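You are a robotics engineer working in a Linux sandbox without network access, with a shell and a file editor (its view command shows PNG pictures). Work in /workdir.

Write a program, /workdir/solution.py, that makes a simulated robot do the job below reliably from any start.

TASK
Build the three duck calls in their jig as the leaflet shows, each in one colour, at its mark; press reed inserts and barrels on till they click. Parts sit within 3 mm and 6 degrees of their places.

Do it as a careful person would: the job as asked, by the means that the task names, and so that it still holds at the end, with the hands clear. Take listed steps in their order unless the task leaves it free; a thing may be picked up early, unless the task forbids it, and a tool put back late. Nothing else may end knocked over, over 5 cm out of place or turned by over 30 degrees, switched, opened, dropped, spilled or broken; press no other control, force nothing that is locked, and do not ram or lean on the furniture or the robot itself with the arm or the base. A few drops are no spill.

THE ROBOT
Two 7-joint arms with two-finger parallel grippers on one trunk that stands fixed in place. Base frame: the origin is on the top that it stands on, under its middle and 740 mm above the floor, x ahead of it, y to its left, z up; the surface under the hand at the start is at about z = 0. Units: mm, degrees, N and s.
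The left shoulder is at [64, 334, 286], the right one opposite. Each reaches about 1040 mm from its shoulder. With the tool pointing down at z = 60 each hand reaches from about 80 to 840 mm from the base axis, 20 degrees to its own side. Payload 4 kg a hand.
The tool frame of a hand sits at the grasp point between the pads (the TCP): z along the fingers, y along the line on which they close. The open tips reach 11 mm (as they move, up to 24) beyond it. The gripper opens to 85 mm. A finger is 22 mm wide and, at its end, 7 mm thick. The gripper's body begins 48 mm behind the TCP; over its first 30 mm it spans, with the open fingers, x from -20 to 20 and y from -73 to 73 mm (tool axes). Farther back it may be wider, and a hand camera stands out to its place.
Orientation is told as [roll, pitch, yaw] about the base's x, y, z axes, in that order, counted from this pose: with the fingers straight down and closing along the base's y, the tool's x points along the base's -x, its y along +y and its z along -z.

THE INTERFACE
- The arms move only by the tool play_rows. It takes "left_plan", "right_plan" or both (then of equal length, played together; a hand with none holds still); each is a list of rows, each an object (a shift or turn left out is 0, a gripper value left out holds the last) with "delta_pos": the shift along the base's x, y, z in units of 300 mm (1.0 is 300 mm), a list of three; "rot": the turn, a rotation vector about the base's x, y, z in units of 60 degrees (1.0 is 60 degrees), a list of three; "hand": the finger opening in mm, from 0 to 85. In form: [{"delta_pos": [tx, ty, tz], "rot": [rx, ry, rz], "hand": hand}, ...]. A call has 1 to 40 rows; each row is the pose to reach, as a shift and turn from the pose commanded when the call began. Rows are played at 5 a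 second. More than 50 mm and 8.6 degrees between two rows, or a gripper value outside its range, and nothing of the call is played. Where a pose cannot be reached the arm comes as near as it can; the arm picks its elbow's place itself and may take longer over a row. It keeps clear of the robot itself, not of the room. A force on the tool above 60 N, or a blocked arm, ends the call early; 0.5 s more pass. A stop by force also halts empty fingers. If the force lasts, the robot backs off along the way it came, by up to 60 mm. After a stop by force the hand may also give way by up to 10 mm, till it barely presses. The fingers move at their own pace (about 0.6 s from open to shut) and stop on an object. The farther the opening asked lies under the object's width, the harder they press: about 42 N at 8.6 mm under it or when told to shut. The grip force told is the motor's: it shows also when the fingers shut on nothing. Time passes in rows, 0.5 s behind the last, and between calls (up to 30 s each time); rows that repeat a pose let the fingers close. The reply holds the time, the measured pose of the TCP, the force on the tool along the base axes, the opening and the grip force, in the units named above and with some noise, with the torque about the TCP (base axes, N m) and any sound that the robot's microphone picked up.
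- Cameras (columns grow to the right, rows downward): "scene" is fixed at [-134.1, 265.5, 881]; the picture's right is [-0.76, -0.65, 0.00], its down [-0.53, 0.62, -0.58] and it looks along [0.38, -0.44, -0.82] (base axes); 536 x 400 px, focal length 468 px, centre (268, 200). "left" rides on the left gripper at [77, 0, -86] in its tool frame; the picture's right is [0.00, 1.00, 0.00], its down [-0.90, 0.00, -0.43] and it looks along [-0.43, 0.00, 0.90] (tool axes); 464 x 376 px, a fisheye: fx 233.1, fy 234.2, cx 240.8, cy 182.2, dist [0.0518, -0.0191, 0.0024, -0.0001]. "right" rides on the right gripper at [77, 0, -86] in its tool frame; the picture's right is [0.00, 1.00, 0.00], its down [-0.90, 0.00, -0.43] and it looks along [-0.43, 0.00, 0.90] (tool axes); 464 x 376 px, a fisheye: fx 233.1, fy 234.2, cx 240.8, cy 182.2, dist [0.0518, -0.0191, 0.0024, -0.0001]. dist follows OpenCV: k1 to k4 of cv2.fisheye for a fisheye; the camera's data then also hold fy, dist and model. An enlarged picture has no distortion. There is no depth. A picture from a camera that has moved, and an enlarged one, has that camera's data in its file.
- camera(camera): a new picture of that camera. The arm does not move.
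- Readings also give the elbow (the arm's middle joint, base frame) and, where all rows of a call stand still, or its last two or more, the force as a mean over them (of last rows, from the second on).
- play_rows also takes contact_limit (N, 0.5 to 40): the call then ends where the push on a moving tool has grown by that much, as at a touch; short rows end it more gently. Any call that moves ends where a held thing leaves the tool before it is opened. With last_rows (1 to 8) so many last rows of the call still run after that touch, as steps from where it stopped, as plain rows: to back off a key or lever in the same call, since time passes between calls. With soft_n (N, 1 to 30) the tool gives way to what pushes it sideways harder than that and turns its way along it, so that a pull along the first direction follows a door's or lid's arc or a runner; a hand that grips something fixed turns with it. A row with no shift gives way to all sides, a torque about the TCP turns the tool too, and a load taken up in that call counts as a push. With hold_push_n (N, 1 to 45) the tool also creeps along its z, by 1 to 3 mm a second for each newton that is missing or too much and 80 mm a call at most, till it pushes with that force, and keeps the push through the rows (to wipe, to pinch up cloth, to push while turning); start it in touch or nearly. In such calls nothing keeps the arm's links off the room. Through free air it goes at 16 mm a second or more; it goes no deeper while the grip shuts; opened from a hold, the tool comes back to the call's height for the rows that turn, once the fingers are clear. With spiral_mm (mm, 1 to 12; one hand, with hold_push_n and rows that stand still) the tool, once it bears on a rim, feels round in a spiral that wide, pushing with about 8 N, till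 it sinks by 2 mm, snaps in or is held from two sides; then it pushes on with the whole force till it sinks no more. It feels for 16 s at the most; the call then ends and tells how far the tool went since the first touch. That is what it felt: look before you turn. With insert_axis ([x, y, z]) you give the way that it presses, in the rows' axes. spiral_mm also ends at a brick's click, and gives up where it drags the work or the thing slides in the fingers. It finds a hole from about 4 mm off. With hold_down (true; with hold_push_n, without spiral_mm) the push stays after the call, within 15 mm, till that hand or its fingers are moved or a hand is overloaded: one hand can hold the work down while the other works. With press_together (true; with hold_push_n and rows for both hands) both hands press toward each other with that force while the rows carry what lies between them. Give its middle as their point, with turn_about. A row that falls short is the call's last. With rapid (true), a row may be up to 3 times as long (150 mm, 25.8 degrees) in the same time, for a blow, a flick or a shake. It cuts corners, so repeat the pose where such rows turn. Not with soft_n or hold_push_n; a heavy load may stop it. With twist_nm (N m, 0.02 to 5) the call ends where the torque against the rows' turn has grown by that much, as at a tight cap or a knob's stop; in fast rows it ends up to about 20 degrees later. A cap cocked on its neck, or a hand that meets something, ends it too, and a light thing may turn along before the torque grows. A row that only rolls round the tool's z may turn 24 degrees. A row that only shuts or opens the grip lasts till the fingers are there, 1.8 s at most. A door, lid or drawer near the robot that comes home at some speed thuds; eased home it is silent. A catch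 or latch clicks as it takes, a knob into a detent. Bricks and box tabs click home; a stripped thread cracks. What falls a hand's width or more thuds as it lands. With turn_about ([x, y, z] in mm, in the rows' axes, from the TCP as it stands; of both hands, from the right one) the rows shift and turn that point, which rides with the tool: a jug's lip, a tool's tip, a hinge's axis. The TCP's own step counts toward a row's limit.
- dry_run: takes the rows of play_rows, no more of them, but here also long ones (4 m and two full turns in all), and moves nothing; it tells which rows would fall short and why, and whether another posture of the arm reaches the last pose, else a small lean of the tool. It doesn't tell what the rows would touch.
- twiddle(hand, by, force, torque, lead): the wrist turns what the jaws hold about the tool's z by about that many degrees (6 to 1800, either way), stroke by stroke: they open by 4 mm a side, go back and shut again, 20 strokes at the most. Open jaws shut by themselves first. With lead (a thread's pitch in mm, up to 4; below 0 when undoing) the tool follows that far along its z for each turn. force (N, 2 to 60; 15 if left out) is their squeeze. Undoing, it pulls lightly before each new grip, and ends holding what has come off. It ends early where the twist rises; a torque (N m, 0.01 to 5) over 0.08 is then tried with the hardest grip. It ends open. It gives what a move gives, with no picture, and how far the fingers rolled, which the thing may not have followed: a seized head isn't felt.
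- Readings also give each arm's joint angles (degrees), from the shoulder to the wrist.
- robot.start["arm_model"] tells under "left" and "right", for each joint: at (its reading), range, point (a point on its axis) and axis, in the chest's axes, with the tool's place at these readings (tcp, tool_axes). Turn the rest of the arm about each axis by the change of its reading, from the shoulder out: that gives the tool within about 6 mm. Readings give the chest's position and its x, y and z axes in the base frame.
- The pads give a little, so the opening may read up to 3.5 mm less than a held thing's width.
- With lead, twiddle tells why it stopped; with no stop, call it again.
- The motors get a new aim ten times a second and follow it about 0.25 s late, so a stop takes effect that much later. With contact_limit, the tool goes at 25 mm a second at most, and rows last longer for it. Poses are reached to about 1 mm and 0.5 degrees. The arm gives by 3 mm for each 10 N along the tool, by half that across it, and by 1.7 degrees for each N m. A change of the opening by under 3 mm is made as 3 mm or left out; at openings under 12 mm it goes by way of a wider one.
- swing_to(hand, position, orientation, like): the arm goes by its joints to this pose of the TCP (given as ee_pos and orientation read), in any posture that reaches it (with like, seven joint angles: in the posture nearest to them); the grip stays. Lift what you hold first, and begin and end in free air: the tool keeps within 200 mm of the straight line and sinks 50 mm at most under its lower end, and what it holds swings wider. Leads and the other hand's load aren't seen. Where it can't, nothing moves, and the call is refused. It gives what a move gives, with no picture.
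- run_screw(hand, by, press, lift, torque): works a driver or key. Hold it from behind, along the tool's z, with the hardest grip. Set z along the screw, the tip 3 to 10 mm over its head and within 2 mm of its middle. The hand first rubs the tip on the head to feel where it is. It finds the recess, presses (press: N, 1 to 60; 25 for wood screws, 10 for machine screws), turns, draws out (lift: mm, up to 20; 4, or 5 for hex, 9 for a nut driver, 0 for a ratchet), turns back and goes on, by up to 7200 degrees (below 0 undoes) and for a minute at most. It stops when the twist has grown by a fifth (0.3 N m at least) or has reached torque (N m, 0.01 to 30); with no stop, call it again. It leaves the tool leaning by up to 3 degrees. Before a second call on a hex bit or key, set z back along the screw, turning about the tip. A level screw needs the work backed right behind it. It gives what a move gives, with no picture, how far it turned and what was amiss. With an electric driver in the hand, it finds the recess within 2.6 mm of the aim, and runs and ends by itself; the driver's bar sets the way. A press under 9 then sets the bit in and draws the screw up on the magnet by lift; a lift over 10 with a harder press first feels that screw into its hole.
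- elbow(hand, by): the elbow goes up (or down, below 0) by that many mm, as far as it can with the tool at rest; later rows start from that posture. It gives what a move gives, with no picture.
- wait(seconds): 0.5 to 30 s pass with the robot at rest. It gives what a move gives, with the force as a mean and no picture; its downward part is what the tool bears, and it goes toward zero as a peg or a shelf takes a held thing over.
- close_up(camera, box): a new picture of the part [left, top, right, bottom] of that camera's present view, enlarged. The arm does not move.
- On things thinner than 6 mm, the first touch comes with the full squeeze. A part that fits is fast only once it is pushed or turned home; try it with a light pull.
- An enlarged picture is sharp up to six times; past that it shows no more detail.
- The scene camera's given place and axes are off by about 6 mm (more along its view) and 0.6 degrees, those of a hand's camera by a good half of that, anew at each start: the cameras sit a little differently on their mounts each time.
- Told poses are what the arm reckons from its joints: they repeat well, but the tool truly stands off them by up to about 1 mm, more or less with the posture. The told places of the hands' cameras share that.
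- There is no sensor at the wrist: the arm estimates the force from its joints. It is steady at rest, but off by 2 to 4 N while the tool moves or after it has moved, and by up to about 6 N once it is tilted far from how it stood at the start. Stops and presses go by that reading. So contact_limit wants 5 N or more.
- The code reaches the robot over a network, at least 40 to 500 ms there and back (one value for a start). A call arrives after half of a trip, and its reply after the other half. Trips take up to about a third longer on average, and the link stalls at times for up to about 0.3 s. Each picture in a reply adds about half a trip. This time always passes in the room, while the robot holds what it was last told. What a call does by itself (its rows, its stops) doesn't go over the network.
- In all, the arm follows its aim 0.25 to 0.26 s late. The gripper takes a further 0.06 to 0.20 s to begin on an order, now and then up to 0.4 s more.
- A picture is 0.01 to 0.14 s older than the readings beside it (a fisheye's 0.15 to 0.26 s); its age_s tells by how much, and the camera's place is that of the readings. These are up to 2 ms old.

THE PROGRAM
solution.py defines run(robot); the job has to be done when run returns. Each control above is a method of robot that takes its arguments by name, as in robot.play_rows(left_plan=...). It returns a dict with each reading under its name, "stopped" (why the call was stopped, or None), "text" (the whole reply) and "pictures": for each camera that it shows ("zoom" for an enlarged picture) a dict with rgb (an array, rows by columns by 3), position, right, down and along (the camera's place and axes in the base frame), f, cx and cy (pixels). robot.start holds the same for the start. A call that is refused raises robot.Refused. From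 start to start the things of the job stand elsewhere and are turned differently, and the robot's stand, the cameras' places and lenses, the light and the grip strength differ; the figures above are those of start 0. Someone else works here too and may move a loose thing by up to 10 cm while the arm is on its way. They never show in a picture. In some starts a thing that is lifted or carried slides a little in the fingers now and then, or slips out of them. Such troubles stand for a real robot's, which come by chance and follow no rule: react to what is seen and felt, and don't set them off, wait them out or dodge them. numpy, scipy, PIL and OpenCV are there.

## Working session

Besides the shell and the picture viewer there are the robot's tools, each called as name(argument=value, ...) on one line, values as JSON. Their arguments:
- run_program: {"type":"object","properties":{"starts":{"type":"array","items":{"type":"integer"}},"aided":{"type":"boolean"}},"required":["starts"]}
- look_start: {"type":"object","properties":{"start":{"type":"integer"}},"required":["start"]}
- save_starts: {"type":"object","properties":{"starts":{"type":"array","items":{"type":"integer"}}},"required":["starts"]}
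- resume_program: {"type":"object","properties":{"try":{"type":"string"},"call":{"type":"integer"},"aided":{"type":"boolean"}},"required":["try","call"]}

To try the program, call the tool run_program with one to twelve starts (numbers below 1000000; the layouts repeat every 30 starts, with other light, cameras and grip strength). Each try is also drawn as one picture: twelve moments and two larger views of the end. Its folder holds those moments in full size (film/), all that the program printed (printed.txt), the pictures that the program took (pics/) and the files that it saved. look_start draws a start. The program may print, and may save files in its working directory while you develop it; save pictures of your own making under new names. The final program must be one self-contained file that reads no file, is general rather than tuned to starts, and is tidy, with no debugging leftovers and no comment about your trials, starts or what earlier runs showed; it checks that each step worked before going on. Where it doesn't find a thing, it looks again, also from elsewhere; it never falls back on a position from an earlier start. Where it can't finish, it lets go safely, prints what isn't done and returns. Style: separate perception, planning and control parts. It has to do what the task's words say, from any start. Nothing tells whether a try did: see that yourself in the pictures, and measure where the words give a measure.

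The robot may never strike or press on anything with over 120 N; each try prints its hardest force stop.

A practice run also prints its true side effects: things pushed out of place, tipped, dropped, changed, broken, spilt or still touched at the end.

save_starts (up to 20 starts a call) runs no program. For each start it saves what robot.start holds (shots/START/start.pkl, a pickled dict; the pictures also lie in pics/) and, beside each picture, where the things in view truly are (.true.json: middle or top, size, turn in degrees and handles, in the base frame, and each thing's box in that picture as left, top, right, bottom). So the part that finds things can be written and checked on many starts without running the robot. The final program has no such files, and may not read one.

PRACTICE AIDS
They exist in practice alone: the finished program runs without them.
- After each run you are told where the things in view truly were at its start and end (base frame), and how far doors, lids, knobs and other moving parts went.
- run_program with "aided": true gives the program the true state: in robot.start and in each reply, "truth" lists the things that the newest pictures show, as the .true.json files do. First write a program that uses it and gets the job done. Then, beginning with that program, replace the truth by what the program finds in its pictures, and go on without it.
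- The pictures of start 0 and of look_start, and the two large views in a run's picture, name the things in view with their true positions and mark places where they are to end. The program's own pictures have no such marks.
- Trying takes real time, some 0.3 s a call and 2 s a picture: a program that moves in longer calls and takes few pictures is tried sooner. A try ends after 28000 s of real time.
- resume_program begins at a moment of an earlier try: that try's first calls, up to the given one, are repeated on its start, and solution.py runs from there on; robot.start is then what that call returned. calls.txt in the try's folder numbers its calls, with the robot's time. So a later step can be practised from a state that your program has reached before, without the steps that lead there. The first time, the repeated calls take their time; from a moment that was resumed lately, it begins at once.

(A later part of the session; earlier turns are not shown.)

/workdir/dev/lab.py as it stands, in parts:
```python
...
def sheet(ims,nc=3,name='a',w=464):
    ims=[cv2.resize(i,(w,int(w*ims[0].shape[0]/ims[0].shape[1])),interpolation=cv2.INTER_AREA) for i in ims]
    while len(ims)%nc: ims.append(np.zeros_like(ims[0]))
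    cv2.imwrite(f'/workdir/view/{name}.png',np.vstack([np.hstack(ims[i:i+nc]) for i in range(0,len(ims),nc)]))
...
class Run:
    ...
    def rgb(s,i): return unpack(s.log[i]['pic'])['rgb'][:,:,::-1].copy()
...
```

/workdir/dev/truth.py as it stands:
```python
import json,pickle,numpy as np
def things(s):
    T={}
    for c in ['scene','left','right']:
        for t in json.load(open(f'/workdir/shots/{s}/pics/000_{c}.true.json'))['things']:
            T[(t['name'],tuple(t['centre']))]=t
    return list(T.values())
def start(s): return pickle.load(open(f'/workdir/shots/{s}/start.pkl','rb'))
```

```bash
cd /workdir; cat src/e_planning.py src/f_hand.py
```

```text
# ======================================================================================
# Planning
# ======================================================================================

HIGH = 350.0
BACK_OFF = 65.0
TIP_PAST_AXIS = 8.0
SWIVELS = np.array([0.0, -20, 20, -40, 40])
MIN_SLACK = 7.0


@dataclass
class Transfer:
    """How one hand takes a part to its goal."""
    side: str
    posture: np.ndarray  # at the entry, high above the part
    grip: np.ndarray     # the tool's pose in the part's frame
    route: np.ndarray    # tool poses from above the part to above its goal
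    goal: np.ndarray     # the part's pose at the end
    cost: float


def grip_pose(kind, spin, lean):
    """The tool's pose in a part's frame, leaning from the part's axis about the closing line."""
    height = kind.grip_floor + TIP_PAST_AXIS * np.cos(np.radians(lean)) + PAD_HALF_WIDTH * np.abs(np.sin(np.radians(lean)))
    return (shift(height[..., None] * Z) @ tool_pose(np.zeros(3), pitch=lean, yaw=spin)
            @ shift((TIP_PAST_AXIS - fingertip(kind.grip_width)) * Z))


def backed_off(pose, distance=BACK_OFF):
    return pose @ shift(-distance * Z)


def legs(poses, counts):
    """Straight paths through stacks of poses; the first pose is left out."""
    return np.stack([blend(a, b, t) for a, b, n in zip(poses, poses[1:], counts) for t in np.arange(1, n + 1) / n], 1)


def routes(first, last, spin, pivot, curved, steps=12):
    """Paths from first to last that turn the tool by spin, straight or in an arc about pivot."""
    a, b = origin(first) - pivot, origin(last) - pivot
    sweep = np.where(curved, wrap(heading(b) - heading(a)), 0.0)
    b = (turn(Z, -sweep)[:, :3, :3] @ b[..., None])[..., 0]
    tilt = rotvec_between(first, turn(Z, -spin) @ last)
    return np.stack([moved_to(turn(Z, t * spin) @ twist(t * tilt) @ first,
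                              pivot + (turn(Z, t * sweep)[:, :3, :3] @ (a + t * (b - a))[..., None])[..., 0])
                     for t in np.linspace(0, 1, steps + 1)], 1)


class Planner:
    """Chooses hands, grips, postures and routes that keep clear of everything known."""

    def __init__(self, arms, scene):
        self.arms, self.scene = arms, scene
        self.parked = {side: self.hover_posture(side, tool_pose((190, 620 * arm.outward, 380), yaw=-60 * arm.outward))
                       for side, arm in arms.items()}

    def hover_posture(self, side, pose):
        arm = self.arms[side]
        options = arm.solve(np.tile(pose, (len(SWIVELS), 1, 1)), SWIVELS)
        return options[np.argmin(np.abs(SWIVELS) / 40 + np.maximum(0, 25 - arm.slack(options)))]

    def room(self, centres, radii, rods, ignore=()):
        """The least gap between spheres and the things and rods, for each set of spheres."""
        gap = np.full(centres.shape[:-1], np.inf)
        low = centres[..., 2] - radii < 330
        for thing in self.scene.things:
            if thing not in ignore:
                gap[low] = np.minimum(gap[low], thing.distance(centres[low]))
        for start, end, radius in rods:
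            gap = np.minimum(gap, rod_distance(centres, start, end, radius + 8))
        return (gap - radii).min(-1)

    def other_arm(self, side):
        other = SIDES[1 - SIDES.index(side)]
        return self.arms[other].rods(self.parked[other])

    def hand_room(self, side, poses, opening, ignore=()):
        hand = hand_spheres(opening)
        centres, radii = placed(poses, hand[:, :3]), hand[:, 3]
        rods = [*MAST, *self.other_arm(side), *self.arms[side].rods(self.parked[side])[:2]]
        table = (centres[..., 2] - radii)[..., radii > 5].min(-1) - 4
        return np.minimum(self.room(centres, radii, rods, ignore), table)

    def link_room(self, side, q):
        centres, radii = self.arms[side].link_spheres(q)
        return self.room(centres, radii, [*MAST, *self.other_arm(side)])

    def strain(self, side, q, path):
        """A cost for postures along paths: infinite where the arm can't follow."""
        arm = self.arms[side]
        slack = arm.slack(q).min(1)
        miss = np.linalg.norm(origin(arm.pose(q)) - origin(path), axis=-1).max(1)
        cost = np.maximum(0, 25 - slack) / 6 + np.maximum(0, 45 - q[..., 3].min(1)) / 10
        return np.where((slack > MIN_SLACK) & (miss < 3) & (q[..., 3].min(1) > 20), cost, np.inf)

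    @staticmethod
    def crowding(room):
        return np.where(room > 0, np.maximum(0, 16 - room) / 4, np.inf)

    def viewpoints(self, side, thing):
        """Two ways to see a thing, from opposite sides if possible: a high posture and poses under it."""
        arm, found = self.arms[side], []
        for yaw in np.arange(0, 360, 20.0):
            high = tool_pose(thing.middle * (1, 1, 0) + HIGH * Z, yaw=yaw) @ shift(35 * X)
            low = at_height(high, 190) @ shift(-25 * X)
            path, q = legs([high[None], low[None]], [5]), self.hover_posture(side, high)
            cost = self.strain(side, arm.track(q[None], path), path)[0] + abs(q[2]) / 60 + abs(np.sin(np.radians(yaw)))
            clear = self.hand_room(side, path, 85).min() > 10
            if np.isfinite(cost):
                found.append((cost + 2 * (not clear), yaw, q, [high, low] if clear else [high]))
        pairs = itertools.combinations(found, 2)
        best = min(pairs, key=lambda p: p[0][0] + p[1][0] - abs(wrap(p[0][1] - p[1][1])) / 30, default=found)
        return [option[2:] for option in best]

    def grips(self, part):
        """The grips worth trying, and how little each is liked."""
        if part.upright:
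            spins = (0, 180) if part.kind.keyed else range(0, 360, 30)
            spin, lean = np.reshape(np.meshgrid(spins, (0, -15, 15, -30, 30)), (2, -1))
            return grip_pose(part.kind, spin, lean), np.abs(lean) / 8
        level = heading(part.pose[2, :3])
        lean = np.tile((45.0, 35, 55, 65, 80), 2)
        flipped = np.repeat((0, 1), 5)
        return grip_pose(part.kind, level + 180 * (1 - flipped), lean * (2 * flipped - 1)), np.abs(lean - 45) / 10 + 3 * flipped

    def approaches(self, side, part, grips, costs):
        """For each way to reach the part: the grip's index, the postures at entry and grasp, and a cost."""
        arm, grasps = self.arms[side], part.pose @ grips
        above = backed_off(grasps)
        path = legs([grasps, grasps, above, at_height(above, HIGH)], (1, 4, 6))
        costs = costs + self.crowding(self.hand_room(side, path, part.kind.opening, [part]).min(1))
        index = np.repeat(np.flatnonzero(np.isfinite(costs)), len(SWIVELS))
        if not len(index):
            return index, None, None, None
        swivel = np.resize(SWIVELS, len(index))
        q = arm.track(arm.solve(grasps[index], swivel), path[index])
        costs = costs[index] + np.abs(swivel) / 50 + self.strain(side, q, path[index]) + self.crowding(self.link_room(side, q).min(1))
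        best = np.argsort(costs)[:min(40, np.isfinite(costs).sum())]
        return index[best], q[best, -1], q[best, 0], costs[best]

    def transfer(self, part, goals, near=(), sides=SIDES):
        """The best way to bring a part to one of the goals, or None. It may touch the things in near."""
        grips, costs = self.grips(part)
        found = [self.transfer_by(side, part, goals, grips, costs, [part, *near]) for side in sides]
        return min(filter(None, found), key=lambda plan: plan.cost, default=None)

    def transfer_by(self, side, part, goals, grips, costs, near):
        arm, kind = self.arms[side], part.kind
        index, entries, starts, costs = self.approaches(side, part, grips, costs)
        if not len(index):
            return None
        places = goals[None] @ grips[index][:, None]
        leaving = np.stack([places, backed_off(places, BACK_OFF / 2), backed_off(places), shift(40 * Z) @ places], 2)
        costs = costs[:, None] + self.crowding(self.hand_room(side, leaving, kind.opening, near).min(2))
        tallest = max(placed(thing.pose, thing.shape.length * Z[None])[0, 2] for thing in self.scene.things if thing.kind and thing is not part)
        low = max(tallest, kind.entry) + 30
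        best = None
        for curved, foot, surcharge in ((False, low, 0), (True, low, 0.3), (True, 300, 2)):
            pick, goal = np.nonzero(costs + surcharge < (best.cost if best else np.inf))
            grasps, ends = part.pose @ grips[index[pick]], places[pick, goal]
            spin = wrap(heading(ends[:, :3, 1]) - heading(grasps[:, :3, 1]))
            both = np.r_[np.arange(len(spin)), np.flatnonzero(np.abs(spin) > 90)]
            spin = np.r_[spin, (spin - 360 * np.sign(spin))[both[len(spin):]]]
            cost = costs[pick, goal][both] + surcharge + np.abs(spin) / 240
            keep = np.argsort(cost)[:300]
            if not len(keep):
                continue
            spin, cost, (pick, goal, grasps, ends) = spin[keep], cost[keep], (v[both[keep]] for v in (pick, goal, grasps, ends))
            height = foot + origin(ends)[:, 2] - origin(goals[goal])[:, 2]
            route = routes(at_height(grasps, height), at_height(ends, height), spin, arm.shoulder * (1, 1, 0), curved)
            away = backed_off(ends)
            path = np.concatenate([legs([grasps, route[:, 0]], [5]), route[:, 1:],
                                   legs([route[:, -1], ends, away, at_height(away, HIGH)], (4, 2, 4))], 1)
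            q = arm.track(starts[pick], path)
            cost = cost + self.strain(side, q, path)
            for i in np.argsort(cost)[:min(40, np.isfinite(cost).sum())]:
                if best and cost[i] >= best.cost:
                    break
                grip = grips[index[pick[i]]]
                load = placed(route[i] @ inverse(grip), np.linspace(0, kind.shape.length, 5)[:, None] * Z)
                room = min(self.hand_room(side, path[i], kind.opening, near).min(), self.link_room(side, q[i]).min(),
                           self.room(load, np.full(5, kind.shape.radius), MAST, near).min())
                total = cost[i] + float(self.crowding(room)) / 2
                if total < (best.cost if best else np.inf):
                    best = Transfer(side, entries[pick[i]], grip, route[i], goals[goal[i]], total)
        return best


# ======================================================================================
# Control: one hand
# ======================================================================================

GIVE = 0.3  # mm for each newton of push


class Trouble(Exception):
    """A step didn't work."""


class Link:
    """The robot, with its newest readings."""

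    def __init__(self, robot):
        self.robot = robot
        self.readings = robot.start

    def call(self, control, **arguments):
        try:
            reply = getattr(self.robot, control)(**arguments)
        except self.robot.Refused as refusal:
            raise Trouble(f"{control} was refused: {refusal}") from refusal
        if "left_ee_pos" in reply:
            self.readings = reply
        return reply


class Hand:
    def __init__(self, side, link):
        self.side, self.link = side, link

    def reading(self, name):
        return np.array(self.link.readings[f"{self.side}_{name}"], float)

    @property
    def pose(self):
        return tool_pose(self.reading("ee_pos"), *self.reading("orientation"))

    @property
    def posture(self):
        return self.reading("joint angles")

    @property
    def opening(self):
        return float(self.reading("grip_width"))

    @property
    def force(self):
        return self.reading("wrist_force")

    def play(self, poses, opening=None, **options):
        start = self.pose
        rows = [{"delta_pos": ((origin(pose) - origin(start)) / 300).tolist(), "rot": (rotvec_between(start, pose) / 60).tolist()}
                for pose in poses]
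        if opening is not None:
            rows = [{**row, "hand": float(opening)} for row in rows]
        return self.link.call("play_rows", **{f"{self.side}_plan": rows}, **options)

    def rows_through(self, waypoints, step):
        poses = [self.pose]
        for goal in waypoints:
            last = poses[-1]
            count = int(max(np.linalg.norm(origin(goal) - origin(last)) / step, np.linalg.norm(rotvec_between(last, goal)) / 7)) + 1
            poses += [blend(last, goal, (i + 1) / count) for i in range(count)]
        return poses[1:]

    def move(self, *waypoints, step=35.0, rest=1, opening=None, **options):
        """Go through the waypoints; returns the reply of the last call, which tells of a stop."""
        poses = self.rows_through(waypoints, step) + [waypoints[-1]] * rest
        for first in range(0, len(poses), 40):
            reply = self.play(poses[first:first + 40], opening, **options)
            if reply["stopped"]:
                break
        return reply

    def go(self, *waypoints, **options):
        """A move through free air that has to arrive."""
        reply = self.move(*waypoints, **options)
        miss = np.linalg.norm(origin(self.pose) - origin(waypoints[-1]))
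        if reply["stopped"] or miss > 12:
            raise Trouble(f"the {self.side} hand ended {miss:.0f} mm short: {reply['stopped']}")

    def set_fingers(self, opening):
        return self.play([self.pose] * 3, opening)

    def swing(self, pose, posture):
        reply = self.link.call("swing_to", hand=self.side, position=origin(pose).tolist(),
                               orientation=tool_angles(pose).tolist(), like=np.asarray(posture).tolist())
        if reply["stopped"]:
            raise Trouble(f"the {self.side} arm's swing was stopped: {reply['stopped']}")

    def pause(self):
        self.link.call("wait", seconds=0.5)

    def zoom(self, box):
        return self.link.call("close_up", camera=self.side, box=[int(v) for v in box])["pictures"]["zoom"]
```

```bash
cd /workdir; cat src/g_job.py; cat src/build.sh; cat dev/footer.py; cat dev/lab.py
```

```text
# ======================================================================================
# Control: the job
# ======================================================================================

STATIONS = ((230, 500, -90), (310, 330, 90), (230, 40, 90), (400, 190, -90))
MORE_STATIONS = ((90, 590, -30), (430, 500, -120), (200, 180, 170), (470, 60, 120))
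TILES = [(x, y, x + 130, y + 130) for y in (2, 112) for x in (56, 176, 296)]
HOVER = 45.0
ATTEMPTS = 5


class Job:
    def __init__(self, robot):
        self.link = Link(robot)
        self.hands = {side: Hand(side, self.link) for side in SIDES}
        self.arms = {side: ArmModel(side, robot.start) for side in SIDES}
        self.cameras = {side: Camera(side, robot.start) for side in SIDES}
        self.scene = Scene()
        self.planner = Planner(self.arms, self.scene)

    # ---- getting about

    def rise(self, hand):
        if origin(hand.pose)[2] < HIGH - 5:
            hand.go(at_height(hand.pose, HIGH), rest=0)

    def swing(self, side, posture):
        """Go to a posture high over the table, in swings short enough to stay near their chords."""
        hand, arm = self.hands[side], self.arms[side]
        if np.linalg.norm(origin(hand.pose) - origin(arm.pose(posture))) < 4 and np.abs(hand.posture - posture).max() < 12:
            return
        self.rise(hand)
        start = hand.posture
        count = int(np.abs(posture - start)[:6].max() / 60) + 1
        for t in np.arange(1, count + 1) / count:
            q = start + t * (posture - start)
            pose = arm.pose(q)
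            hand.swing(at_height(pose, max(origin(pose)[2], HIGH)), q)

    def travel(self, side, posture):
        for other in SIDES:
            if other != side:
                self.swing(other, self.planner.parked[other])
        self.swing(side, posture)

    def park(self):
        for hand in self.hands.values():
            self.rise(hand)
        for side in sorted(SIDES, key=lambda side: -origin(self.hands[side].pose)[1] * self.arms[side].outward):
            self.swing(side, self.planner.parked[side])

    # ---- looking

    def robot_spheres(self):
        rods = [rod for side in SIDES for rod in self.arms[side].rods(self.hands[side].posture)[:4]]
        centres, radii = rod_spheres([*MAST, *rods])
        for hand in self.hands.values():
            spheres = hand_spheres(hand.opening)
            centres, radii = np.vstack([centres, placed(hand.pose, spheres[:, :3])]), np.r_[radii, spheres[:, 3]]
        return centres, radii

    def look(self, hand, points, tag=""):
        """An enlarged view of the points."""
        camera = self.cameras[hand.side]
        return View(camera, [hand.zoom(camera.box(hand.pose, points))], self.robot_spheres())

    def survey(self, stations):
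        """Wide views of the table from high up, with each hand in turn."""
        views = []
        for side, hand in self.hands.items():
            outward, camera, shots = self.arms[side].outward, self.cameras[side], []
            for x, y, yaw in stations:
                self.travel(side, self.planner.hover_posture(side, tool_pose((x, y * outward, HIGH), yaw=yaw * outward)))
                hand.pause()
                shots.append(([hand.zoom(box) for box in TILES], self.robot_spheres()))
            if camera.table is None:
                camera.learn_table([picture for pictures, _ in shots for picture in pictures])
            views += [View(camera, pictures, spheres) for pictures, spheres in shots]
        return views

    def calibrate_cameras(self):
        """View the jig with each hand from two sides and two heights, and fit the cameras to that."""
        jig, seen = self.scene.jig, []
        for side, hand in self.hands.items():
            views = []
            for posture, poses in self.planner.viewpoints(side, jig):
                self.travel(side, posture)
                for pose in poses:
                    hand.go(pose, rest=2)
                    views.append(self.look(hand, placed(jig.pose, JIG.corners), "jig"))
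            pose, misfit = calibrate(self.cameras[side], jig, views)
            note("misfit", misfit)
            if misfit > 1.5:
                raise Trouble(f"the {side} camera's views of the jig don't agree")
            seen.append(pose)
        mean = blend(*seen, 0.5)
        jig.pose = shift(origin(mean) * (1, 1, 0)) @ turn(Z, heading(mean[:3, 0]))

    def take_stock(self):
        """Find everything; where something doesn't show, look again from other places."""
        scene, views = self.scene, []
        for stations in (STATIONS, MORE_STATIONS):
            views += self.survey(stations)
            scene.find_leaflet(views)
            if scene.leaflet and not scene.jig:
                scene.find_jig(views)
                if scene.jig:
                    self.calibrate_cameras()
            if scene.jig:
                scene.find_parts(views)
                if all(part.pose is not None for part in scene.parts):
                    return
        if not scene.jig:
            raise Trouble("the jig or the leaflet wasn't found")

    # ---- handling

    def pick(self, hand, part, plan):
        """Take a part; returns the tool's pose when the fingers shut."""
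        kind = part.kind
        self.travel(hand.side, plan.posture)
        for _ in range(3):
            before = part.pose
            hand.go(backed_off(part.pose @ plan.grip), opening=kind.opening, rest=2)
            framed = self.scene.block if kind is INSERT else part
            points = placed(framed.pose, framed.shape.corners)
            view = self.look(hand, np.vstack([points + (9, 9, 0), points - (9, 9, 0)]), "pick")
            if not self.scene.find_near(view, part) or np.linalg.norm(rotvec_between(before, part.pose)) > 15:
                raise Trouble(f"the {part.name} isn't where it was")
            if np.linalg.norm(origin(part.pose) - origin(before)) < 6:
                break
        grasp = part.pose @ plan.grip
        if hand.move(backed_off(grasp, 45), grasp, step=10, contact_limit=8)["stopped"]:
            raise Trouble(f"the fingers met something on the way to the {part.name}")
        self.align(hand, grasp, origin(grasp) + fingertip(kind.grip_width) * axis_of(grasp))
        hand.set_fingers(kind.grip_width + 4)
        hand.set_fingers(0)
        note("grip", hand.opening, origin(hand.pose) - origin(grasp), hand.force)
        if abs(hand.opening - kind.grip_width) > 2.5:
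            raise Trouble(f"the fingers didn't get hold of the {part.name}")
        part.pose = shift(hand.pose[:3, 1] * local(hand.pose, part.middle)[1] * -1) @ part.pose

    @staticmethod
    def align(hand, pose, point, within=0.3):
        """Bring the point that rides with the tool to where it is at the given pose."""
        riding = local(pose, point)
        for _ in range(4):
            miss = point - placed(hand.pose, riding[None])[0]
            if np.linalg.norm(miss * (1, 1, 0.5)) < within:
                break
            hand.play([shift(miss) @ hand.pose] * 2)
        note("align", _, miss)

    def carry(self, hand, part, plan, hover):
        lifted = at_height(hand.pose, origin(plan.route[0])[2])
        hand.go(shift(25 * Z) @ hand.pose, step=10, rest=0)
        hand.go(lifted, *plan.route[1:], hover, step=28, rest=2)
        if abs(hand.opening - part.kind.grip_width) > 2.5:
            raise Trouble(f"the {part.name} has left the fingers")

    def sight(self, hand, part, held, level, colour):
        """From above the goal: how the part sits in the hand, and where the goal is."""
        scene, kind, call = self.scene, part.kind, self.scene.calls[colour]
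        part.pose = hand.pose @ held
        goal = scene.home(kind, colour)
        ring = circle(origin(goal) * (1, 1, 0) + 22 * Z, 50, 8)[0]
        view = self.look(hand, np.vstack([placed(part.pose, part.shape.corners), ring]), "hover")
        frame = moved_to(hand.pose @ level, origin(part.pose))
        steady, share, _ = fit([view], part, (1, 1, 0, 0, 0, 0), [], frame)
        free, free_share, _ = fit([view], part, (2, 0.7, 3, 0, 3, 0), [], hand.pose @ shift(15 * Z))
        note("held", share, local(part.pose, origin(steady)), "free", free_share, origin(free) - origin(steady), rotvec_between(part.pose, free))
        part.pose = steady
        jig, jig_share, _ = fit([view], scene.jig, (1, 1, 0, 0, 0, 0.15), scene.around(scene.jig))
        seen = jig @ inverse(scene.jig.pose) @ goal
        note("jig", jig_share, origin(seen) - origin(goal))
        if call:
            bell = Thing("bell", BELL.shape, shift(origin(seen) - origin(goal)) @ call[0].pose)
            fitted, bell_share, _ = fit([view], bell, (0.5, 0.5, 0, 0, 0, 0), scene.around(call[0]))
            note("bell", bell_share, origin(fitted) - origin(bell.pose))
        return inverse(hand.pose) @ part.pose, origin(seen) - origin(goal)

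    def lower(self, hand, held, goal, kind):
        """Lower the part into its place; returns how far above it the part came to rest."""
        above = at_height(goal, kind.entry + 4) @ inverse(held)
        hand.go(above, step=12)
        self.align(hand, above, origin(above @ held), 0.25)
        unloaded = hand.force
        reply = hand.move(shift((kind.home - 3 - kind.entry - 4) * Z) @ hand.pose, step=3, contact_limit=7)
        foot = origin(hand.pose @ held)
        note("lowered", foot - origin(goal), hand.force - unloaded, reply["stopped"], reply.get("heard"))
        return foot[2] - kind.home, unloaded, reply

    def press(self, hand, held, kind, unloaded):
        for _ in range(12):
            reply = hand.play([shift(-2 * Z) @ hand.pose] * 2)
            push = hand.force - unloaded
            note("press", origin(hand.pose @ held)[2] - kind.home, push, reply["stopped"], reply.get("heard"))
            if reply.get("heard") or push[2] > 40:
                break

    def let_go(self, hand, opening, unloaded):
        for _ in range(3):
            push = hand.force - unloaded
            if np.linalg.norm(push) < 5:
                break
            hand.play([shift(push * (GIVE / 2, GIVE / 2, GIVE) * 0.9) @ hand.pose] * 2)
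        hand.set_fingers(opening)
        hand.go(backed_off(hand.pose), step=15, rest=2)

    def mount(self, kind, colour):
        scene, call = self.scene, self.scene.calls[colour]
        goal = scene.home(kind, colour)
        goals = goal[None] if kind.keyed else goal @ turn(Z, np.arange(0, 360, 30.0))
        parts = [part for part in scene.loose if part.kind is kind and part.colour in (colour, "brass") and part.pose is not None]
        if not parts:
            raise Trouble(f"no {kind.name} was found for the {colour} call")
        part = min(parts, key=lambda part: np.linalg.norm(part.middle - origin(goal)))
        plan = self.planner.transfer(part, goals, call)
        if plan is None:
            raise Trouble(f"no way was found to bring the {part.name} to the jig")
        hand = self.hands[plan.side]
        note("==", part.name, plan.side, plan.cost, tool_angles(part.pose @ plan.grip), tool_angles(plan.goal @ plan.grip))
        self.pick(hand, part, plan)
        held, level = inverse(hand.pose) @ part.pose, inverse(hand.pose)
        self.carry(hand, part, plan, at_height(plan.goal, kind.entry + HOVER) @ inverse(held))
        held, offset = self.sight(hand, part, held, level, colour)
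        rest, unloaded, reply = self.lower(hand, held, shift(offset) @ plan.goal, kind)
        if rest > (10 if kind is BARREL else 3.5):
            raise SystemError("blocked")
        if kind.clicks and not reply.get("heard"):
            self.press(hand, held, kind, unloaded)
        self.let_go(hand, kind.opening, unloaded)
        part.pose = plan.goal
        call.append(part)
        self.look(hand, placed(part.pose, part.shape.corners * 1.3), "done")

    def work(self):
        self.park()
        self.take_stock()
        for kind in KINDS:
            for colour in COLOURS:
                self.mount(kind, colour)
        self.park()


def run(robot):
    Job(robot).work()
cd /workdir/src; cat [a-g]_*.py ../dev/footer.py > ../solution.py; python3 -m py_compile ../solution.py


import pickle, traceback, time
np.set_printoptions(precision=2, suppress=True, linewidth=200)
LOG = []
def note(*a): print(*[round(float(v), 2) if isinstance(v, (float, np.floating)) else v for v in a])
_zoom, _look, _run = Hand.zoom, Job.look, run
def zoom(self, box):
    p = _zoom(self, box); q = dict(p); q['rgb'] = cv2.imencode('.png', p['rgb'])[1]
    LOG.append(dict(side=self.side, pic=q, r={k: v for k, v in self.link.readings.items() if k not in ('pictures', 'text', 'truth')}, tag='tile')); return p
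def look(self, hand, points, tag=''):
    v = _look(self, hand, points, tag)
    LOG[-1].update(tag=tag, table=v.camera.table, corr=v.camera.correction, things=[(t.name, t.pose.copy()) for t in self.scene.things]); note('pic', len(LOG) - 1, tag, 't', self.link.readings['clock']); return v
Hand.zoom, Job.look = zoom, look
def run(robot):
    try: _run(robot)
    except Exception: print(traceback.format_exc()[-900:])
    pickle.dump((dict(robot.start), LOG), open('log.pkl', 'wb'))
    print('\n' * 30)
import sys,time,glob,pickle,json; sys.path.insert(0,'/workdir/dev')
from truth import *
exec(''.join(open(f).read() for f in sorted(glob.glob('/workdir/src/[a-g]_*.py'))))
np.set_printoptions(precision=2,suppress=True,linewidth=170)
_s=open('/workdir/dev/plantest.py').read(); exec(_s[_s.index('def truthworld'):_s.index("if __name__")])
def truth_of(s):
    s%=30; return truthworld({(t['name'],tuple(t['centre'])):t for u in (s,s+30) if u<50 for t in things(u)}.values())
def unpack(p): p=dict(p); p['rgb']=cv2.imdecode(p['rgb'],1); return p
def rgb_of(v):
    a,b,l=(v.image+[*v.camera.table,np.log(150)]).transpose(2,0,1); g=l-.3*a+.1*b
    return (np.clip(np.exp(np.dstack([g-b,g,g+a]))-6,0,255)*v.filled[...,None]).astype(np.uint8)
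def sheet(ims,nc=3,name='a',w=464):
    ims=[cv2.resize(i,(w,int(w*ims[0].shape[0]/ims[0].shape[1])),interpolation=cv2.INTER_AREA) for i in ims]
    while len(ims)%nc: ims.append(np.zeros_like(ims[0]))
    cv2.imwrite(f'/workdir/view/{name}.png',np.vstack([np.hstack(ims[i:i+nc]) for i in range(0,len(ims),nc)]))
def spheres_of(arms,r):
    C,R=rod_spheres([*MAST,*(rod for h in SIDES for rod in arms[h].rods(np.array(r[h+'_joint angles']))[:4])])
    for h in SIDES:
        S=hand_spheres(r[h+'_grip_width']); C=np.vstack([C,placed(tool_pose(r[h+'_ee_pos'],*r[h+'_orientation']),S[:,:3])]); R=np.r_[R,S[:,3]]
    return C,R
def load_survey(run):
    st,out=pickle.load(open(run+'/survey.pkl','rb')); cams={h:Camera(h,st) for h in SIDES}; arms={h:ArmModel(h,st) for h in SIDES}
    for h in SIDES: cams[h].learn_table([unpack(p) for k,p,r in out if k==h])
    return [View(cams[out[i][0]],[unpack(p) for k,p,r in out[i:i+6]],spheres_of(arms,out[i][2])) for i in range(0,48,6)],cams
def draw(v,things,im=None,others=()):
    im=rgb_of(v) if im is None else im
    for t in things:
        for p in visible_edges(v,t,[o for o in others if o is not t]).pixels: cv2.circle(im,(p*16).astype(int),9,(255,0,255),-1,cv2.LINE_AA,4)
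    return im
def note(*a): print(*[round(float(v), 2) if isinstance(v, (float, np.floating)) else v for v in a])
class Run:
    def __init__(s,d):
        s.start,s.log=pickle.load(open(glob.glob(f'/workdir/runs/{d}*')[0]+'/log.pkl','rb')); s.arms={h:ArmModel(h,s.start) for h in SIDES}; s.cams={h:Camera(h,s.start) for h in SIDES}
        for e in s.log:
            if 'table' in e: s.cams[e['side']].table=e['table']; s.cams[e['side']].correction=e['corr']
    def tags(s,tag): return [i for i,e in enumerate(s.log) if e['tag']==tag]
    def view(s,i,n=1): e=s.log[i]; return View(s.cams[e['side']],[unpack(x['pic']) for x in s.log[i:i+n]],spheres_of(s.arms,e['r']))
    def survey(s,first=0): return [s.view(i,6) for i in range(first,first+48,6)]
    def tool(s,i): e=s.log[i]; return tool_pose(e['r'][e['side']+'_ee_pos'],*e['r'][e['side']+'_orientation'])
    def rgb(s,i): return unpack(s.log[i]['pic'])['rgb'][:,:,::-1].copy()
    def things(s,i):
        sh={'leaflet':LEAFLET,'jig':JIG,'block':BLOCK,**{k.name:k.shape for k in KINDS}}; kk={k.name:k for k in KINDS}
        return [Thing(n,sh[n.split()[-1]],p,kk.get(n.split()[-1]),n.split()[0]) for n,p in s.log[i]['things']]
```

```bash
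cd /workdir; ls runs/017_start4 runs/017_start4/film; cat runs/017_start4/printed.txt | grep -v '^$' | cut -c1-220
```

```text
runs/017_start4:
calls.txt
film
film.png
log.pkl
pics
printed.txt
solution.py

runs/017_start4/film:
00_0s.png
01_30s.png
02_66s.png
03_96s.png
04_130s.png
05_173s.png
06_238s.png
07_301s.png
08_380s.png
09_475s.png
10_588s.png
11_715s.png
leaflet 0.65 [566.06  30.42   0.  ]
jig 0.68 [358.12  34.28   0.  ]
pic 48 jig t 137.3
pic 49 jig t 140.0
pic 50 jig t 155.6
pic 51 jig t 158.3
calibrated [ 2.   -0.67 -0.   -0.02  0.04  0.97  3.62  1.43  0.63  0.26 -0.08  0.24] [360.1   33.56  -0.  ] -0.28
misfit 0.26
pic 52 jig t 180.2
pic 53 jig t 182.8
pic 54 jig t 198.1
pic 55 jig t 200.8
calibrated [-0.29  0.08 -0.02 -0.    0.06  1.48  0.46  0.16 -3.92 -0.03  0.09  0.17] [357.83  34.36  -0.02] 0.23
misfit 0.16
block 0.69 [[0.02 0.   0.55]
 [0.   0.54 0.  ]
 [0.48 0.   0.  ]] [-1.96  1.96]
bell orange [0.89 0.59 0.44 0.38 0.31 0.29]
bell green [0.84 0.82 0.43 0.41 0.34 0.31]
bell white [0.67 0.42 0.4  0.39 0.38 0.38]
band brass [0.78 0.72 0.68 0.32 0.25 0.22]
barrel orange [0.87 0.46 0.46 0.46 0.36 0.35]
barrel green [0.85 0.49 0.48 0.38 0.35 0.34]
barrel white [0.88 0.52 0.43 0.38 0.36 0.35]
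ends orange barrel [1.38 4.16]
settle 0.38 [138.66  25.06  16.8 ]
ends green barrel [2.27 3.25]
settle 0.52 [ 277.69 -198.97   16.8 ]
ends white barrel [3.2  1.24]
settle 0.47 [ 454.27 -167.53   16.8 ]
== orange bell right 0.23 [0. 0. 0.] [ 0.    0.   -0.02]
pic 56 pick t 225.4
near orange bell [(0.99, array([-2.5,  0. ,  0. ]))]
settle 0.45 [126.44 179.44  37.  ]
align 3 [-0.28 -0.78 -0.49]
grip 19.6 [-0.04 -0.44  0.19] [-0.3 -1.1 -1.1]
pic 57 hover t 244.0
held 0.56 [0.21 0.37 0.  ] free 0.58 [-0.02 -0.04  0.61] [ 0.   -0.37 -0.  ]
jig 0.86 [-1.    0.52  0.  ]
align 3 [ 0.16 -0.98 -0.6 ]
lowered [-0.36 -0.66 -0.1 ] [0.8 0.1 1.8] stopped in row 9 (right hand): the force on the tool changed by as much as was asked; the commanded pose now lies on the row's line, as far along as the tool got None
pic 58 done t 257.9
== green bell right 2.97 [   0.   15. -120.] [   0.     15.   -120.02]
pic 59 pick t 272.9
near green bell [(0.99, array([-3.25, -1.09,  0.  ]))]
settle 0.4 [324.46 312.3   37.  ]
align 3 [-0.46 -0.   -0.47]
grip 19.6 [-0.25  0.47 -0.45] [-0.8 -0.3 -0.6]
pic 60 hover t 291.7
held 0.57 [-0.04  0.18  0.  ] free 0.64 [ 0.05  0.07 -0.22] [ 0.12 -0.07  0.  ]
jig 0.78 [-1.44  0.43  0.  ]
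align 3 [0.55 0.25 0.6 ]
lowered [ 0.65  0.05 -0.1 ] [ 0.5 -2.1  5.2] None None
pic 61 done t 306.6
== white bell left 0.0 [ 0.  0. 60.] [ 0.    0.   59.98]
pic 62 pick t 328.0
near white bell [(0.85, array([-2.31, -4.83,  0.  ]))]
settle 0.56 [481.91  31.47  37.  ]
align 0 [-0.15  0.19 -0.29]
grip 19.2 [ 0.29 -0.37  0.39] [1.9 2.2 0.8]
pic 63 hover t 341.6
held 0.35 [ 0.18 -0.4  -0.  ] free 0.36 [-0.02 -0.    1.23] [ 0.59 -0.35 -0.  ]
jig 0.72 [ 0.56 -0.52  0.  ]
align 3 [-0.17  0.12 -0.1 ]
lowered [-0.58 -0.61 -0.  ] [0.3 0.2 1.4] stopped in row 9 (left hand): the force on the tool changed by as much as was asked; the commanded pose now lies on the row's line, as far along as the tool got None
pic 64 done t 354.2
== brass band right 0.25 [0. 0. 0.] [ 0.    0.   -0.02]
pic 65 pick t 380.2
near brass band [(0.71, array([-4.33,  0.11,  0.  ]))]
settle 0.38 [498.12 -34.92   7.  ]
align 1 [ 0.18 -0.06 -0.36]
grip 31.8 [-0.12 -0.18  0.26] [-1.3  0.1  1.1]
pic 66 hover t 394.9
held 0.62 [ 0.17 -0.34 -0.  ] free 0.77 [ 0.23  0.03 -0.46] [-0.    0.39 -0.  ]
jig 0.87 [-0.99  0.01  0.  ]
bell 0.57 [-0.24 -0.34  0.  ]
align 3 [-0.55 -0.35  0.6 ]
lowered [ 0.05 -0.2   0.2 ] [-0.4  0.1  2.1] stopped in row 13 (right hand): the force on the tool changed by as much as was asked; the commanded pose now lies on the row's line, as far along as the tool got None
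pic 67 done t 409.7
== brass band left 2.01 [-0. 15. 90.] [ 0.   15.   89.98]
pic 68 pick t 436.4
near brass band [(0.99, array([ 0.5 , -2.45,  0.  ]))]
settle 0.5 [ 269.56 -304.11    7.  ]
align 3 [-0.32 -0.56 -0.2 ]
grip 31.4 [ 0.14 -1.1   0.09] [-0.1  0.1  0. ]
pic 69 hover t 457.2
held 0.61 [ 1.42 -0.38 -0.  ] free 0.8 [ 0.01 -0.19  0.06] [-0.98 -0.   -0.  ]
jig 0.64 [ 1.05 -0.14  0.  ]
bell 0.56 [ 0.87 -0.16  0.  ]
align 3 [-0.92 -0.09 -0.21]
lowered [-0.24 -0.01  0.02] [0.8 0.2 2.1] stopped in row 13 (left hand): the force on the tool changed by as much as was asked; the commanded pose now lies on the row's line, as far along as the tool got None
pic 70 done t 471.7
== brass band left 3.23 [   0.  -15. -120.] [   0.    -15.   -120.02]
pic 71 pick t 488.3
near brass band [(0.66, array([1.05, 3.19, 0.  ]))]
settle 0.48 [ 156.95 -280.45    7.  ]
align 3 [-0.15  0.3  -0.3 ]
grip 31.1 [ 0.14 -0.35  0.29] [-0.2  0.7  1.2]
pic 72 hover t 506.6
held 0.72 [ 0.94 -0.19 -0.  ] free 0.84 [-0.53 -0.75 -0.88] [ 0.04 -0.02 -0.  ]
jig 0.66 [1.04 0.06 0.  ]
bell 0.62 [-0.48  0.01  0.  ]
align 3 [ 0.22 -0.03 -0.12]
lowered [ 0.18 -0.47 -0.08] [-0.3 -0.3  1.4] stopped in row 13 (left hand): the force on the tool changed by as much as was asked; the commanded pose now lies on the row's line, as far along as the tool got None
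pic 73 done t 520.2
== orange insert left 7.43 [ -0.    15.   168.52] [  0.    15.   179.98]
pic 74 pick t 531.1
near block 0.97 0.74 [ 0.2  -0.21  0.  ] [ 0.    0.   -0.57]
near insert 0.6 0.99 [-0.38  0.12  0.  ]
align 0 [ 0.07 -0.06  0.49]
grip 15.9 [ 0.02 -0.1  -0.46] [0.  1.  1.4]
pic 75 hover t 544.5
held 0.42 [-1.43  0.02 -0.  ] free 0.6 [ 0.82 -0.19  0.75] [-0.   -1.23 -0.  ]
jig 0.78 [ 0.75 -0.13  0.  ]
bell 0.6 [ 0.41 -0.1   0.  ]
align 3 [-0.35  0.24  0.11]
lowered [-0.45  0.25 -0.01] [-1.2  1.8  0.6] stopped in row 11 (left hand): the force on the tool changed by as much as was asked; the commanded pose now lies on the row's line, as far along as the tool got None
press -0.11 [-1.5  2.3  4.4] None None
press -0.2 [-2.8  3.   9.2] None None
press -0.3 [-3.8  2.7 13.8] None None
press -1.11 [-4.8  3.  16.7] None snap
pic 76 done t 565.2
== green insert left 5.69 [  0.    15.   167.95] [  0.    15.   179.98]
pic 77 pick t 574.1
near block 0.99 0.79 [0.   0.73 0.  ] [ 0.    0.   -0.01]
near insert 0.71 0.47 [-0.34 -0.32  0.  ]
align 0 [-0.07 -0.03 -0.17]
grip 15.9 [0.05 0.17 0.34] [1.  1.6 0.9]
pic 78 hover t 588.2
held 0.53 [-0.73 -0.21 -0.  ] free 0.63 [ 0.14 -0.03  0.94] [-0.01 -1.49  0.01]
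jig 0.82 [ 0.7  -0.51  0.  ]
bell 0.68 [0.03 0.73 0.  ]
align 3 [ 0.55  0.18 -0.19]
lowered [ 0.24 -0.68 -0.3 ] [-0.6 -0.3  4.8] None None
press -0.3 [-1.6  0.5  9.2] None None
press -0.49 [-1.5  0.7 12.9] None None
press -1.59 [-3.1  2.8 15.6] None snap
pic 79 done t 608.6
== white insert left 1.94 [  0.     0.   167.94] [  0.     0.   179.98]
pic 80 pick t 618.5
near block 0.98 0.68 [0.47 0.74 0.  ] [0.   0.   0.03]
near insert 0.58 0.93 [ 0.1  -0.92  0.  ]
align 2 [-0.03  0.28 -0.08]
grip 15.9 [-0.01 -0.28  0.08] [1.4 0.3 0.9]
pic 81 hover t 637.5
held 0.78 [-2.25 -0.13 -0.  ] free 0.72 [0.14 0.01 0.59] [-0.    0.88 -0.  ]
jig 0.91 [ 1.17 -0.61  0.  ]
bell 0.72 [ 0.11 -0.52  0.  ]
align 3 [ 0.06  0.74 -0.29]
lowered [-0.24 -0.06 -0.01] [-0.1  1.4  3. ] stopped in row 11 (left hand): the force on the tool changed by as much as was asked; the commanded pose now lies on the row's line, as far along as the tool got None
press -0.11 [-0.5  1.7  6. ] None None
press -0.01 [-0.8  2.3  9.7] None None
press -0.11 [-0.8  2.5 12.9] None None
press -0.31 [-2.   2.6 16.6] None None
press -1.41 [-2.5  3.6 17.9] None snap
pic 82 done t 661.3
== orange barrel right 0.57 [ -0.    45.   -13.51] [  0.   -45.    -0.02]
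pic 83 pick t 685.1
near orange barrel [(0.99, array([ 0. , -2.5,  0. ]))]
ends orange barrel [0.64 0.11]
settle 0.64 [137.12  25.77  16.8 ]
align 0 [ 0.03 -0.22  0.2 ]
grip 32.9 [0.3  0.42 0.  ] [-1.5  0.8  3.1]
pic 84 hover t 701.5
held 0.64 [-0.    0.1   0.43] free 0.56 [ 0.74 -0.   -0.04] [ 0.   -1.24  0.  ]
jig 0.77 [-1.22 -0.28  0.  ]
bell 0.56 [ 0.05 -0.32  0.  ]
align 3 [0.21 0.55 0.37]
lowered [ 0.13  0.32 10.87] [ 2.2 -1.  -0.1] stopped in row 24 (right hand): the force on the tool changed by as much as was asked; the commanded pose now lies on the row's line, as far along as the tool got None
Traceback (most recent call last):
  File "solution.py", line 1479, in run
    try: _run(robot)
         ~~~~^^^^^^^
  File "solution.py", line 1463, in run
    Job(robot).work()
    ~~~~~~~~~~~~~~~^^
  File "solution.py", line 1458, in work
    self.mount(kind, colour)
    ~~~~~~~~~~^^^^^^^^^^^^^^
  File "solution.py", line 1445, in mount
    raise SystemError("blocked")
SystemError: blocked
```

```bash
cd /workdir; cat dev/plantest.py; cat dev/truth.py; cat dev/t2.py; ls shots/4; cat shots/4/pics/*scene.true.json | head -50; ls runs/*.png runs/017_start4/*.png
```

```text
import sys,time; sys.path.insert(0,'/workdir/dev')
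from truth import *
exec(''.join(open('/workdir/src/'+f).read() for f in ['a_geometry.py','b_robot.py','c_things.py','e_planning.py']))
np.set_printoptions(precision=0,suppress=True,linewidth=170)
import json,glob
def truthworld(T):
    W=[]
    for t in T:
        n=t['name']; c=np.array(t['centre'],float); col=n.split()[0]
        if 'leaflet' in n: W.append(Thing('leaflet',LEAFLET,shift(c*(1,1,0))@turn(Z,t['yaw']+90)@shift((-96,0,0))@LEAFLET_STANCE,berth=8))
        elif 'block' in n: W.append(Thing('block',BLOCK,shift(c*(1,1,0))@turn(Z,t['yaw']+90)))
        else:
            k={'bell':BELL,'band':BAND,'insert':INSERT,'barrel':BARREL}[n.split()[-1]]
            P=shift(c)@turn(Z,t['yaw']+(90 if k is INSERT else 0))@turn(Y,t['tilt'])@shift(-k.shape.length/2*Z)
            W.append(Thing(n,k.shape,P,k,col if k is not BAND else 'brass'))
    return W
if __name__=='__main__':
  J=json.load(open('/workdir/dev/jigs.json'))
  for s in map(int,sys.argv[1:]):
    st=start(s); T={(t['name'],tuple(t['centre'])):t for u in (s,s+30) if u<50 for t in things(u)}.values()
    W=truthworld(T); jig=Thing('jig',JIG,shift((J[str(s)][0],J[str(s)][1],0))@turn(Z,J[str(s)][2])); W.append(jig)
    arms={h:ArmModel(h,st) for h in SIDES}; P=Planner(arms,W); out=[]; t0=time.time(); done={c:[] for c in COLOURS}
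    for k in (BELL,BAND,INSERT,BARREL):
        for i,p in enumerate([w for w in W if w.kind is k]):
            c=COLOURS[i] if k is BAND else p.colour
            g=jig.pose@shift((0,SOCKETS[COLOURS.index(c)],k.home)); goals=g[None] if k.keyed else g@turn(Z,np.arange(0,360,30.))
            pl=P.transfer(p,goals,done[c])
            if pl is None: out.append(f'**{k.name}{origin(p.pose)}{heading(axis_of(p.pose)):.0f}**')
            else:
                a=tool_angles(p.pose@pl.grip); b=tool_angles(pl.goal@pl.grip)
                out.append(f'{pl.side[0]}{pl.cost:.1f}'+(f'[{k.name[:3]} {a[1]:.0f},{a[2]:.0f}>{b[1]:.0f},{b[2]:.0f} z{pl.route[0,2,3]:.0f}]' if pl.cost>2.5 else ''))
            p.pose=g; done[c].append(p)
    print(s,len(W),' '.join(out),f'{time.time()-t0:.0f}s',flush=True)
import json,pickle,numpy as np
def things(s):
    T={}
    for c in ['scene','left','right']:
        for t in json.load(open(f'/workdir/shots/{s}/pics/000_{c}.true.json'))['things']:
            T[(t['name'],tuple(t['centre']))]=t
    return list(T.values())
def start(s): return pickle.load(open(f'/workdir/shots/{s}/start.pkl','rb'))
from lab import *
for run in sorted(glob.glob('/workdir/runs/015_*')):
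    V,cams=load_survey(run); s=int(run.split('start')[1]); W=truth_of(s); t=time.time(); S=Scene()
    S.find_leaflet(V); print(origin([w for w in W if w.name=='leaflet'][0].pose),time.time()-t); S.find_jig(V); calibrate(S.jig,[v for v in V if fit([v],S.jig,(6,6,4,.5,.5,1.2))[1]>.8]); S.find_parts(V); print(time.time()-t)
    for p in [p for p in S.parts if p.pose is not None]:
        w=min([w for w in W if w.kind is p.kind and w.colour==p.colour],key=lambda w:np.linalg.norm(w.middle-p.middle)); print(p.name,p.middle-w.middle,'%.0f'%angle_between(axis_of(p.pose),axis_of(w.pose)),'%.0f'%angle_between(p.pose[:3,0],w.pose[:3,0]) if p.kind is INSERT else '',end='; ')
    P=Planner({h:ArmModel(h,start(s)) for h in SIDES},S); print([[(q.round(),len(p)) for q,p in P.viewpoints(h,S.jig)] for h in SIDES])
pics
start.pkl
{"time_s": 0.0, "things": [{"name": "orange call bell", "centre": [126.0, 180.0, 37.0], "size": [32.0, 32.0, 74.0], "yaw": -2.0, "tilt": 0, "foot_top_z": [0.0, 74.0], "box": [266, 283, 272, 305]}, {"name": "brass band", "centre": [499.0, -34.0, 7.0], "size": [32.0, 32.0, 14.0], "yaw": -80.0, "tilt": 0, "foot_top_z": [0.0, 14.0], "box": [227, 196, 236, 204]}, {"name": "green call bell", "centre": [324.0, 313.0, 37.0], "size": [32.0, 32.0, 74.0], "yaw": -63.0, "tilt": 0, "foot_top_z": [0.0, 74.0], "box": [182, 272, 194, 293]}, {"name": "brass band", "centre": [268.0, -302.0, 7.0], "size": [32.0, 32.0, 14.0], "yaw": 70.0, "tilt": 0, "foot_top_z": [0.0, 14.0], "box": [327, 189, 336, 198]}, {"name": "white call bell", "centre": [480.0, 33.0, 37.0], "size": [32.0, 32.0, 74.0], "yaw": 73.0, "tilt": 0, "foot_top_z": [0.0, 74.0]}, {"name": "brass band", "centre": [156.0, -280.0, 7.0], "size": [32.0, 32.0, 14.0], "yaw": -166.0, "tilt": 0, "foot_top_z": [0.0, 14.0], "box":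 [348, 208, 358, 217]}, {"name": "orange reed insert", "centre": [493.0, 218.0, 39.0], "size": [16.0, 16.0, 70.0], "yaw": -102.0, "tilt": 0, "foot_top_z": [4.0, 74.0], "box": [173, 226, 179, 240]}, {"name": "orange call barrel", "centre": [137.0, 26.0, 16.0], "size": [34.0, 34.0, 85.0], "yaw": -14.0, "tilt": 92, "foot_top_z": [-2.0, 34.0], "box": [287, 253, 309, 277]}, {"name": "green reed insert", "centre": [502.0, 265.0, 39.0], "size": [16.0, 16.0, 70.0], "yaw": -102.0, "tilt": 0, "foot_top_z": [4.0, 74.0], "box": [159, 233, 166, 247]}, {"name": "green call barrel", "centre": [278.0, -198.0, 16.0], "size": [34.0, 34.0, 85.0], "yaw": -114.0, "tilt": 92, "foot_top_z": [-2.0, 34.0], "box": [298, 198, 323, 212]}, {"name": "white reed insert", "centre": [512.0, 312.0, 39.0], "size": [16.0, 16.0, 70.0], "yaw": -102.0, "tilt": 0, "foot_top_z": [4.0, 74.0], "box": [145, 239, 152, 253]}, {"name": "white call barrel", "centre": [455.0, -168.0, 16.0], "size": [34.0, 34.0, 85.0], "yaw": 66.0, "tilt": 92, "foot_top_z": [-2.0, 34.0], "box": [254, 178, 279, 192]}, {"name": "reed block", "centre": [502.0, 265.0, 10.0], "size": [150.0, 45.0, 20.0], "yaw": -102.0, "tilt": 0, "foot_top_z": [0.0, 20.0], "box": [139, 231, 188, 264]}, {"name": "duck call set leaflet", "centre": [661.0, 31.0, 133.0], "size": [420.0, 193.0, 265.0], "yaw": -90.0, "tilt": 0, "foot_top_z": [0.0, 265.0], "box": [115, 97, 247, 234]}]}runs/017_start4/film.pngls: cannot access 'runs/*.png': No such file or directory
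```

View /workdir/runs/017_start4/film.png

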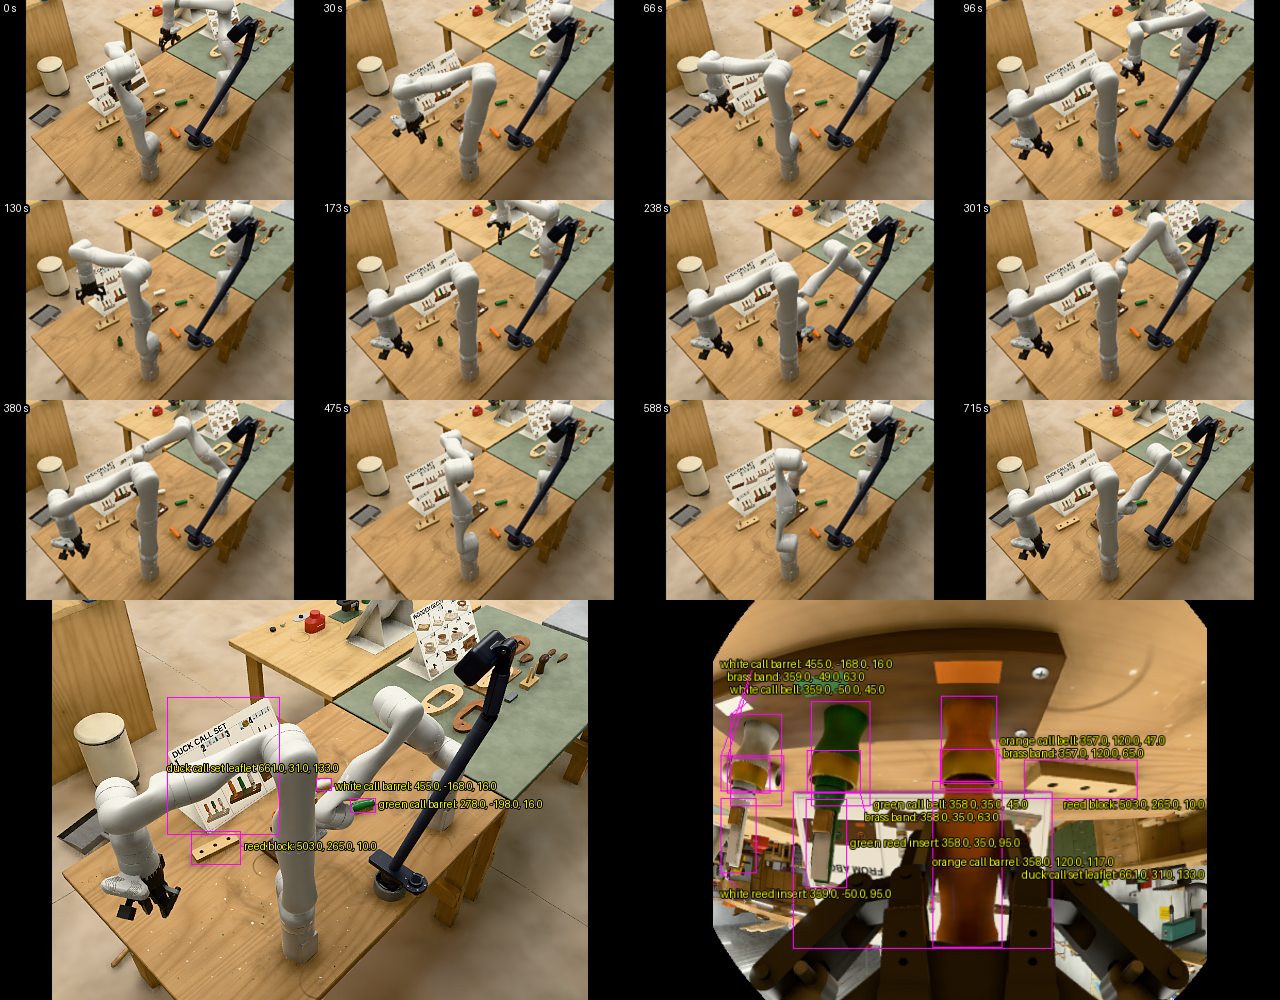

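```bash
cd /workdir; tail -30 runs/017_start4/calls.txt | cut -c1-200; wc -l runs/017_start4/calls.txt; cat > dev/t5.py <<'E'
from lab import *
R=Run('017')
ims=[R.rgb(i) for i in [57,58,66,67,75,76,81,82,84]]
print([i.shape for i in ims])
sheet(ims,3)
E
cd dev; python3 t5.py
```

```text
315 649.1 s play_rows
316 650.3 s play_rows
317 651.5 s play_rows
318 652.7 s play_rows
319 653.9 s play_rows
320 655.0 s play_rows
321 656.2 s play_rows
322 657.5 s play_rows
323 659.1 s play_rows
324 661.3 s play_rows
325 661.6 s close_up
326 664.3 s play_rows
327 667.9 s swing_to
328 671.3 s swing_to
329 676.7 s swing_to
330 682.1 s swing_to
331 685.1 s play_rows
332 685.4 s close_up
333 689.3 s play_rows
334 691.1 s play_rows
335 692.7 s play_rows
336 694.1 s play_rows
337 701.5 s play_rows
338 701.8 s close_up
339 703.9 s play_rows
340 705.1 s play_rows
341 706.3 s play_rows
342 707.5 s play_rows
343 708.8 s play_rows
344 714.4 s play_rows
344 runs/017_start4/calls.txt
[(464, 464, 3), (464, 464, 3), (464, 464, 3), (464, 464, 3), (464, 464, 3), (464, 464, 3), (464, 464, 3), (464, 464, 3), (464, 464, 3)]
```

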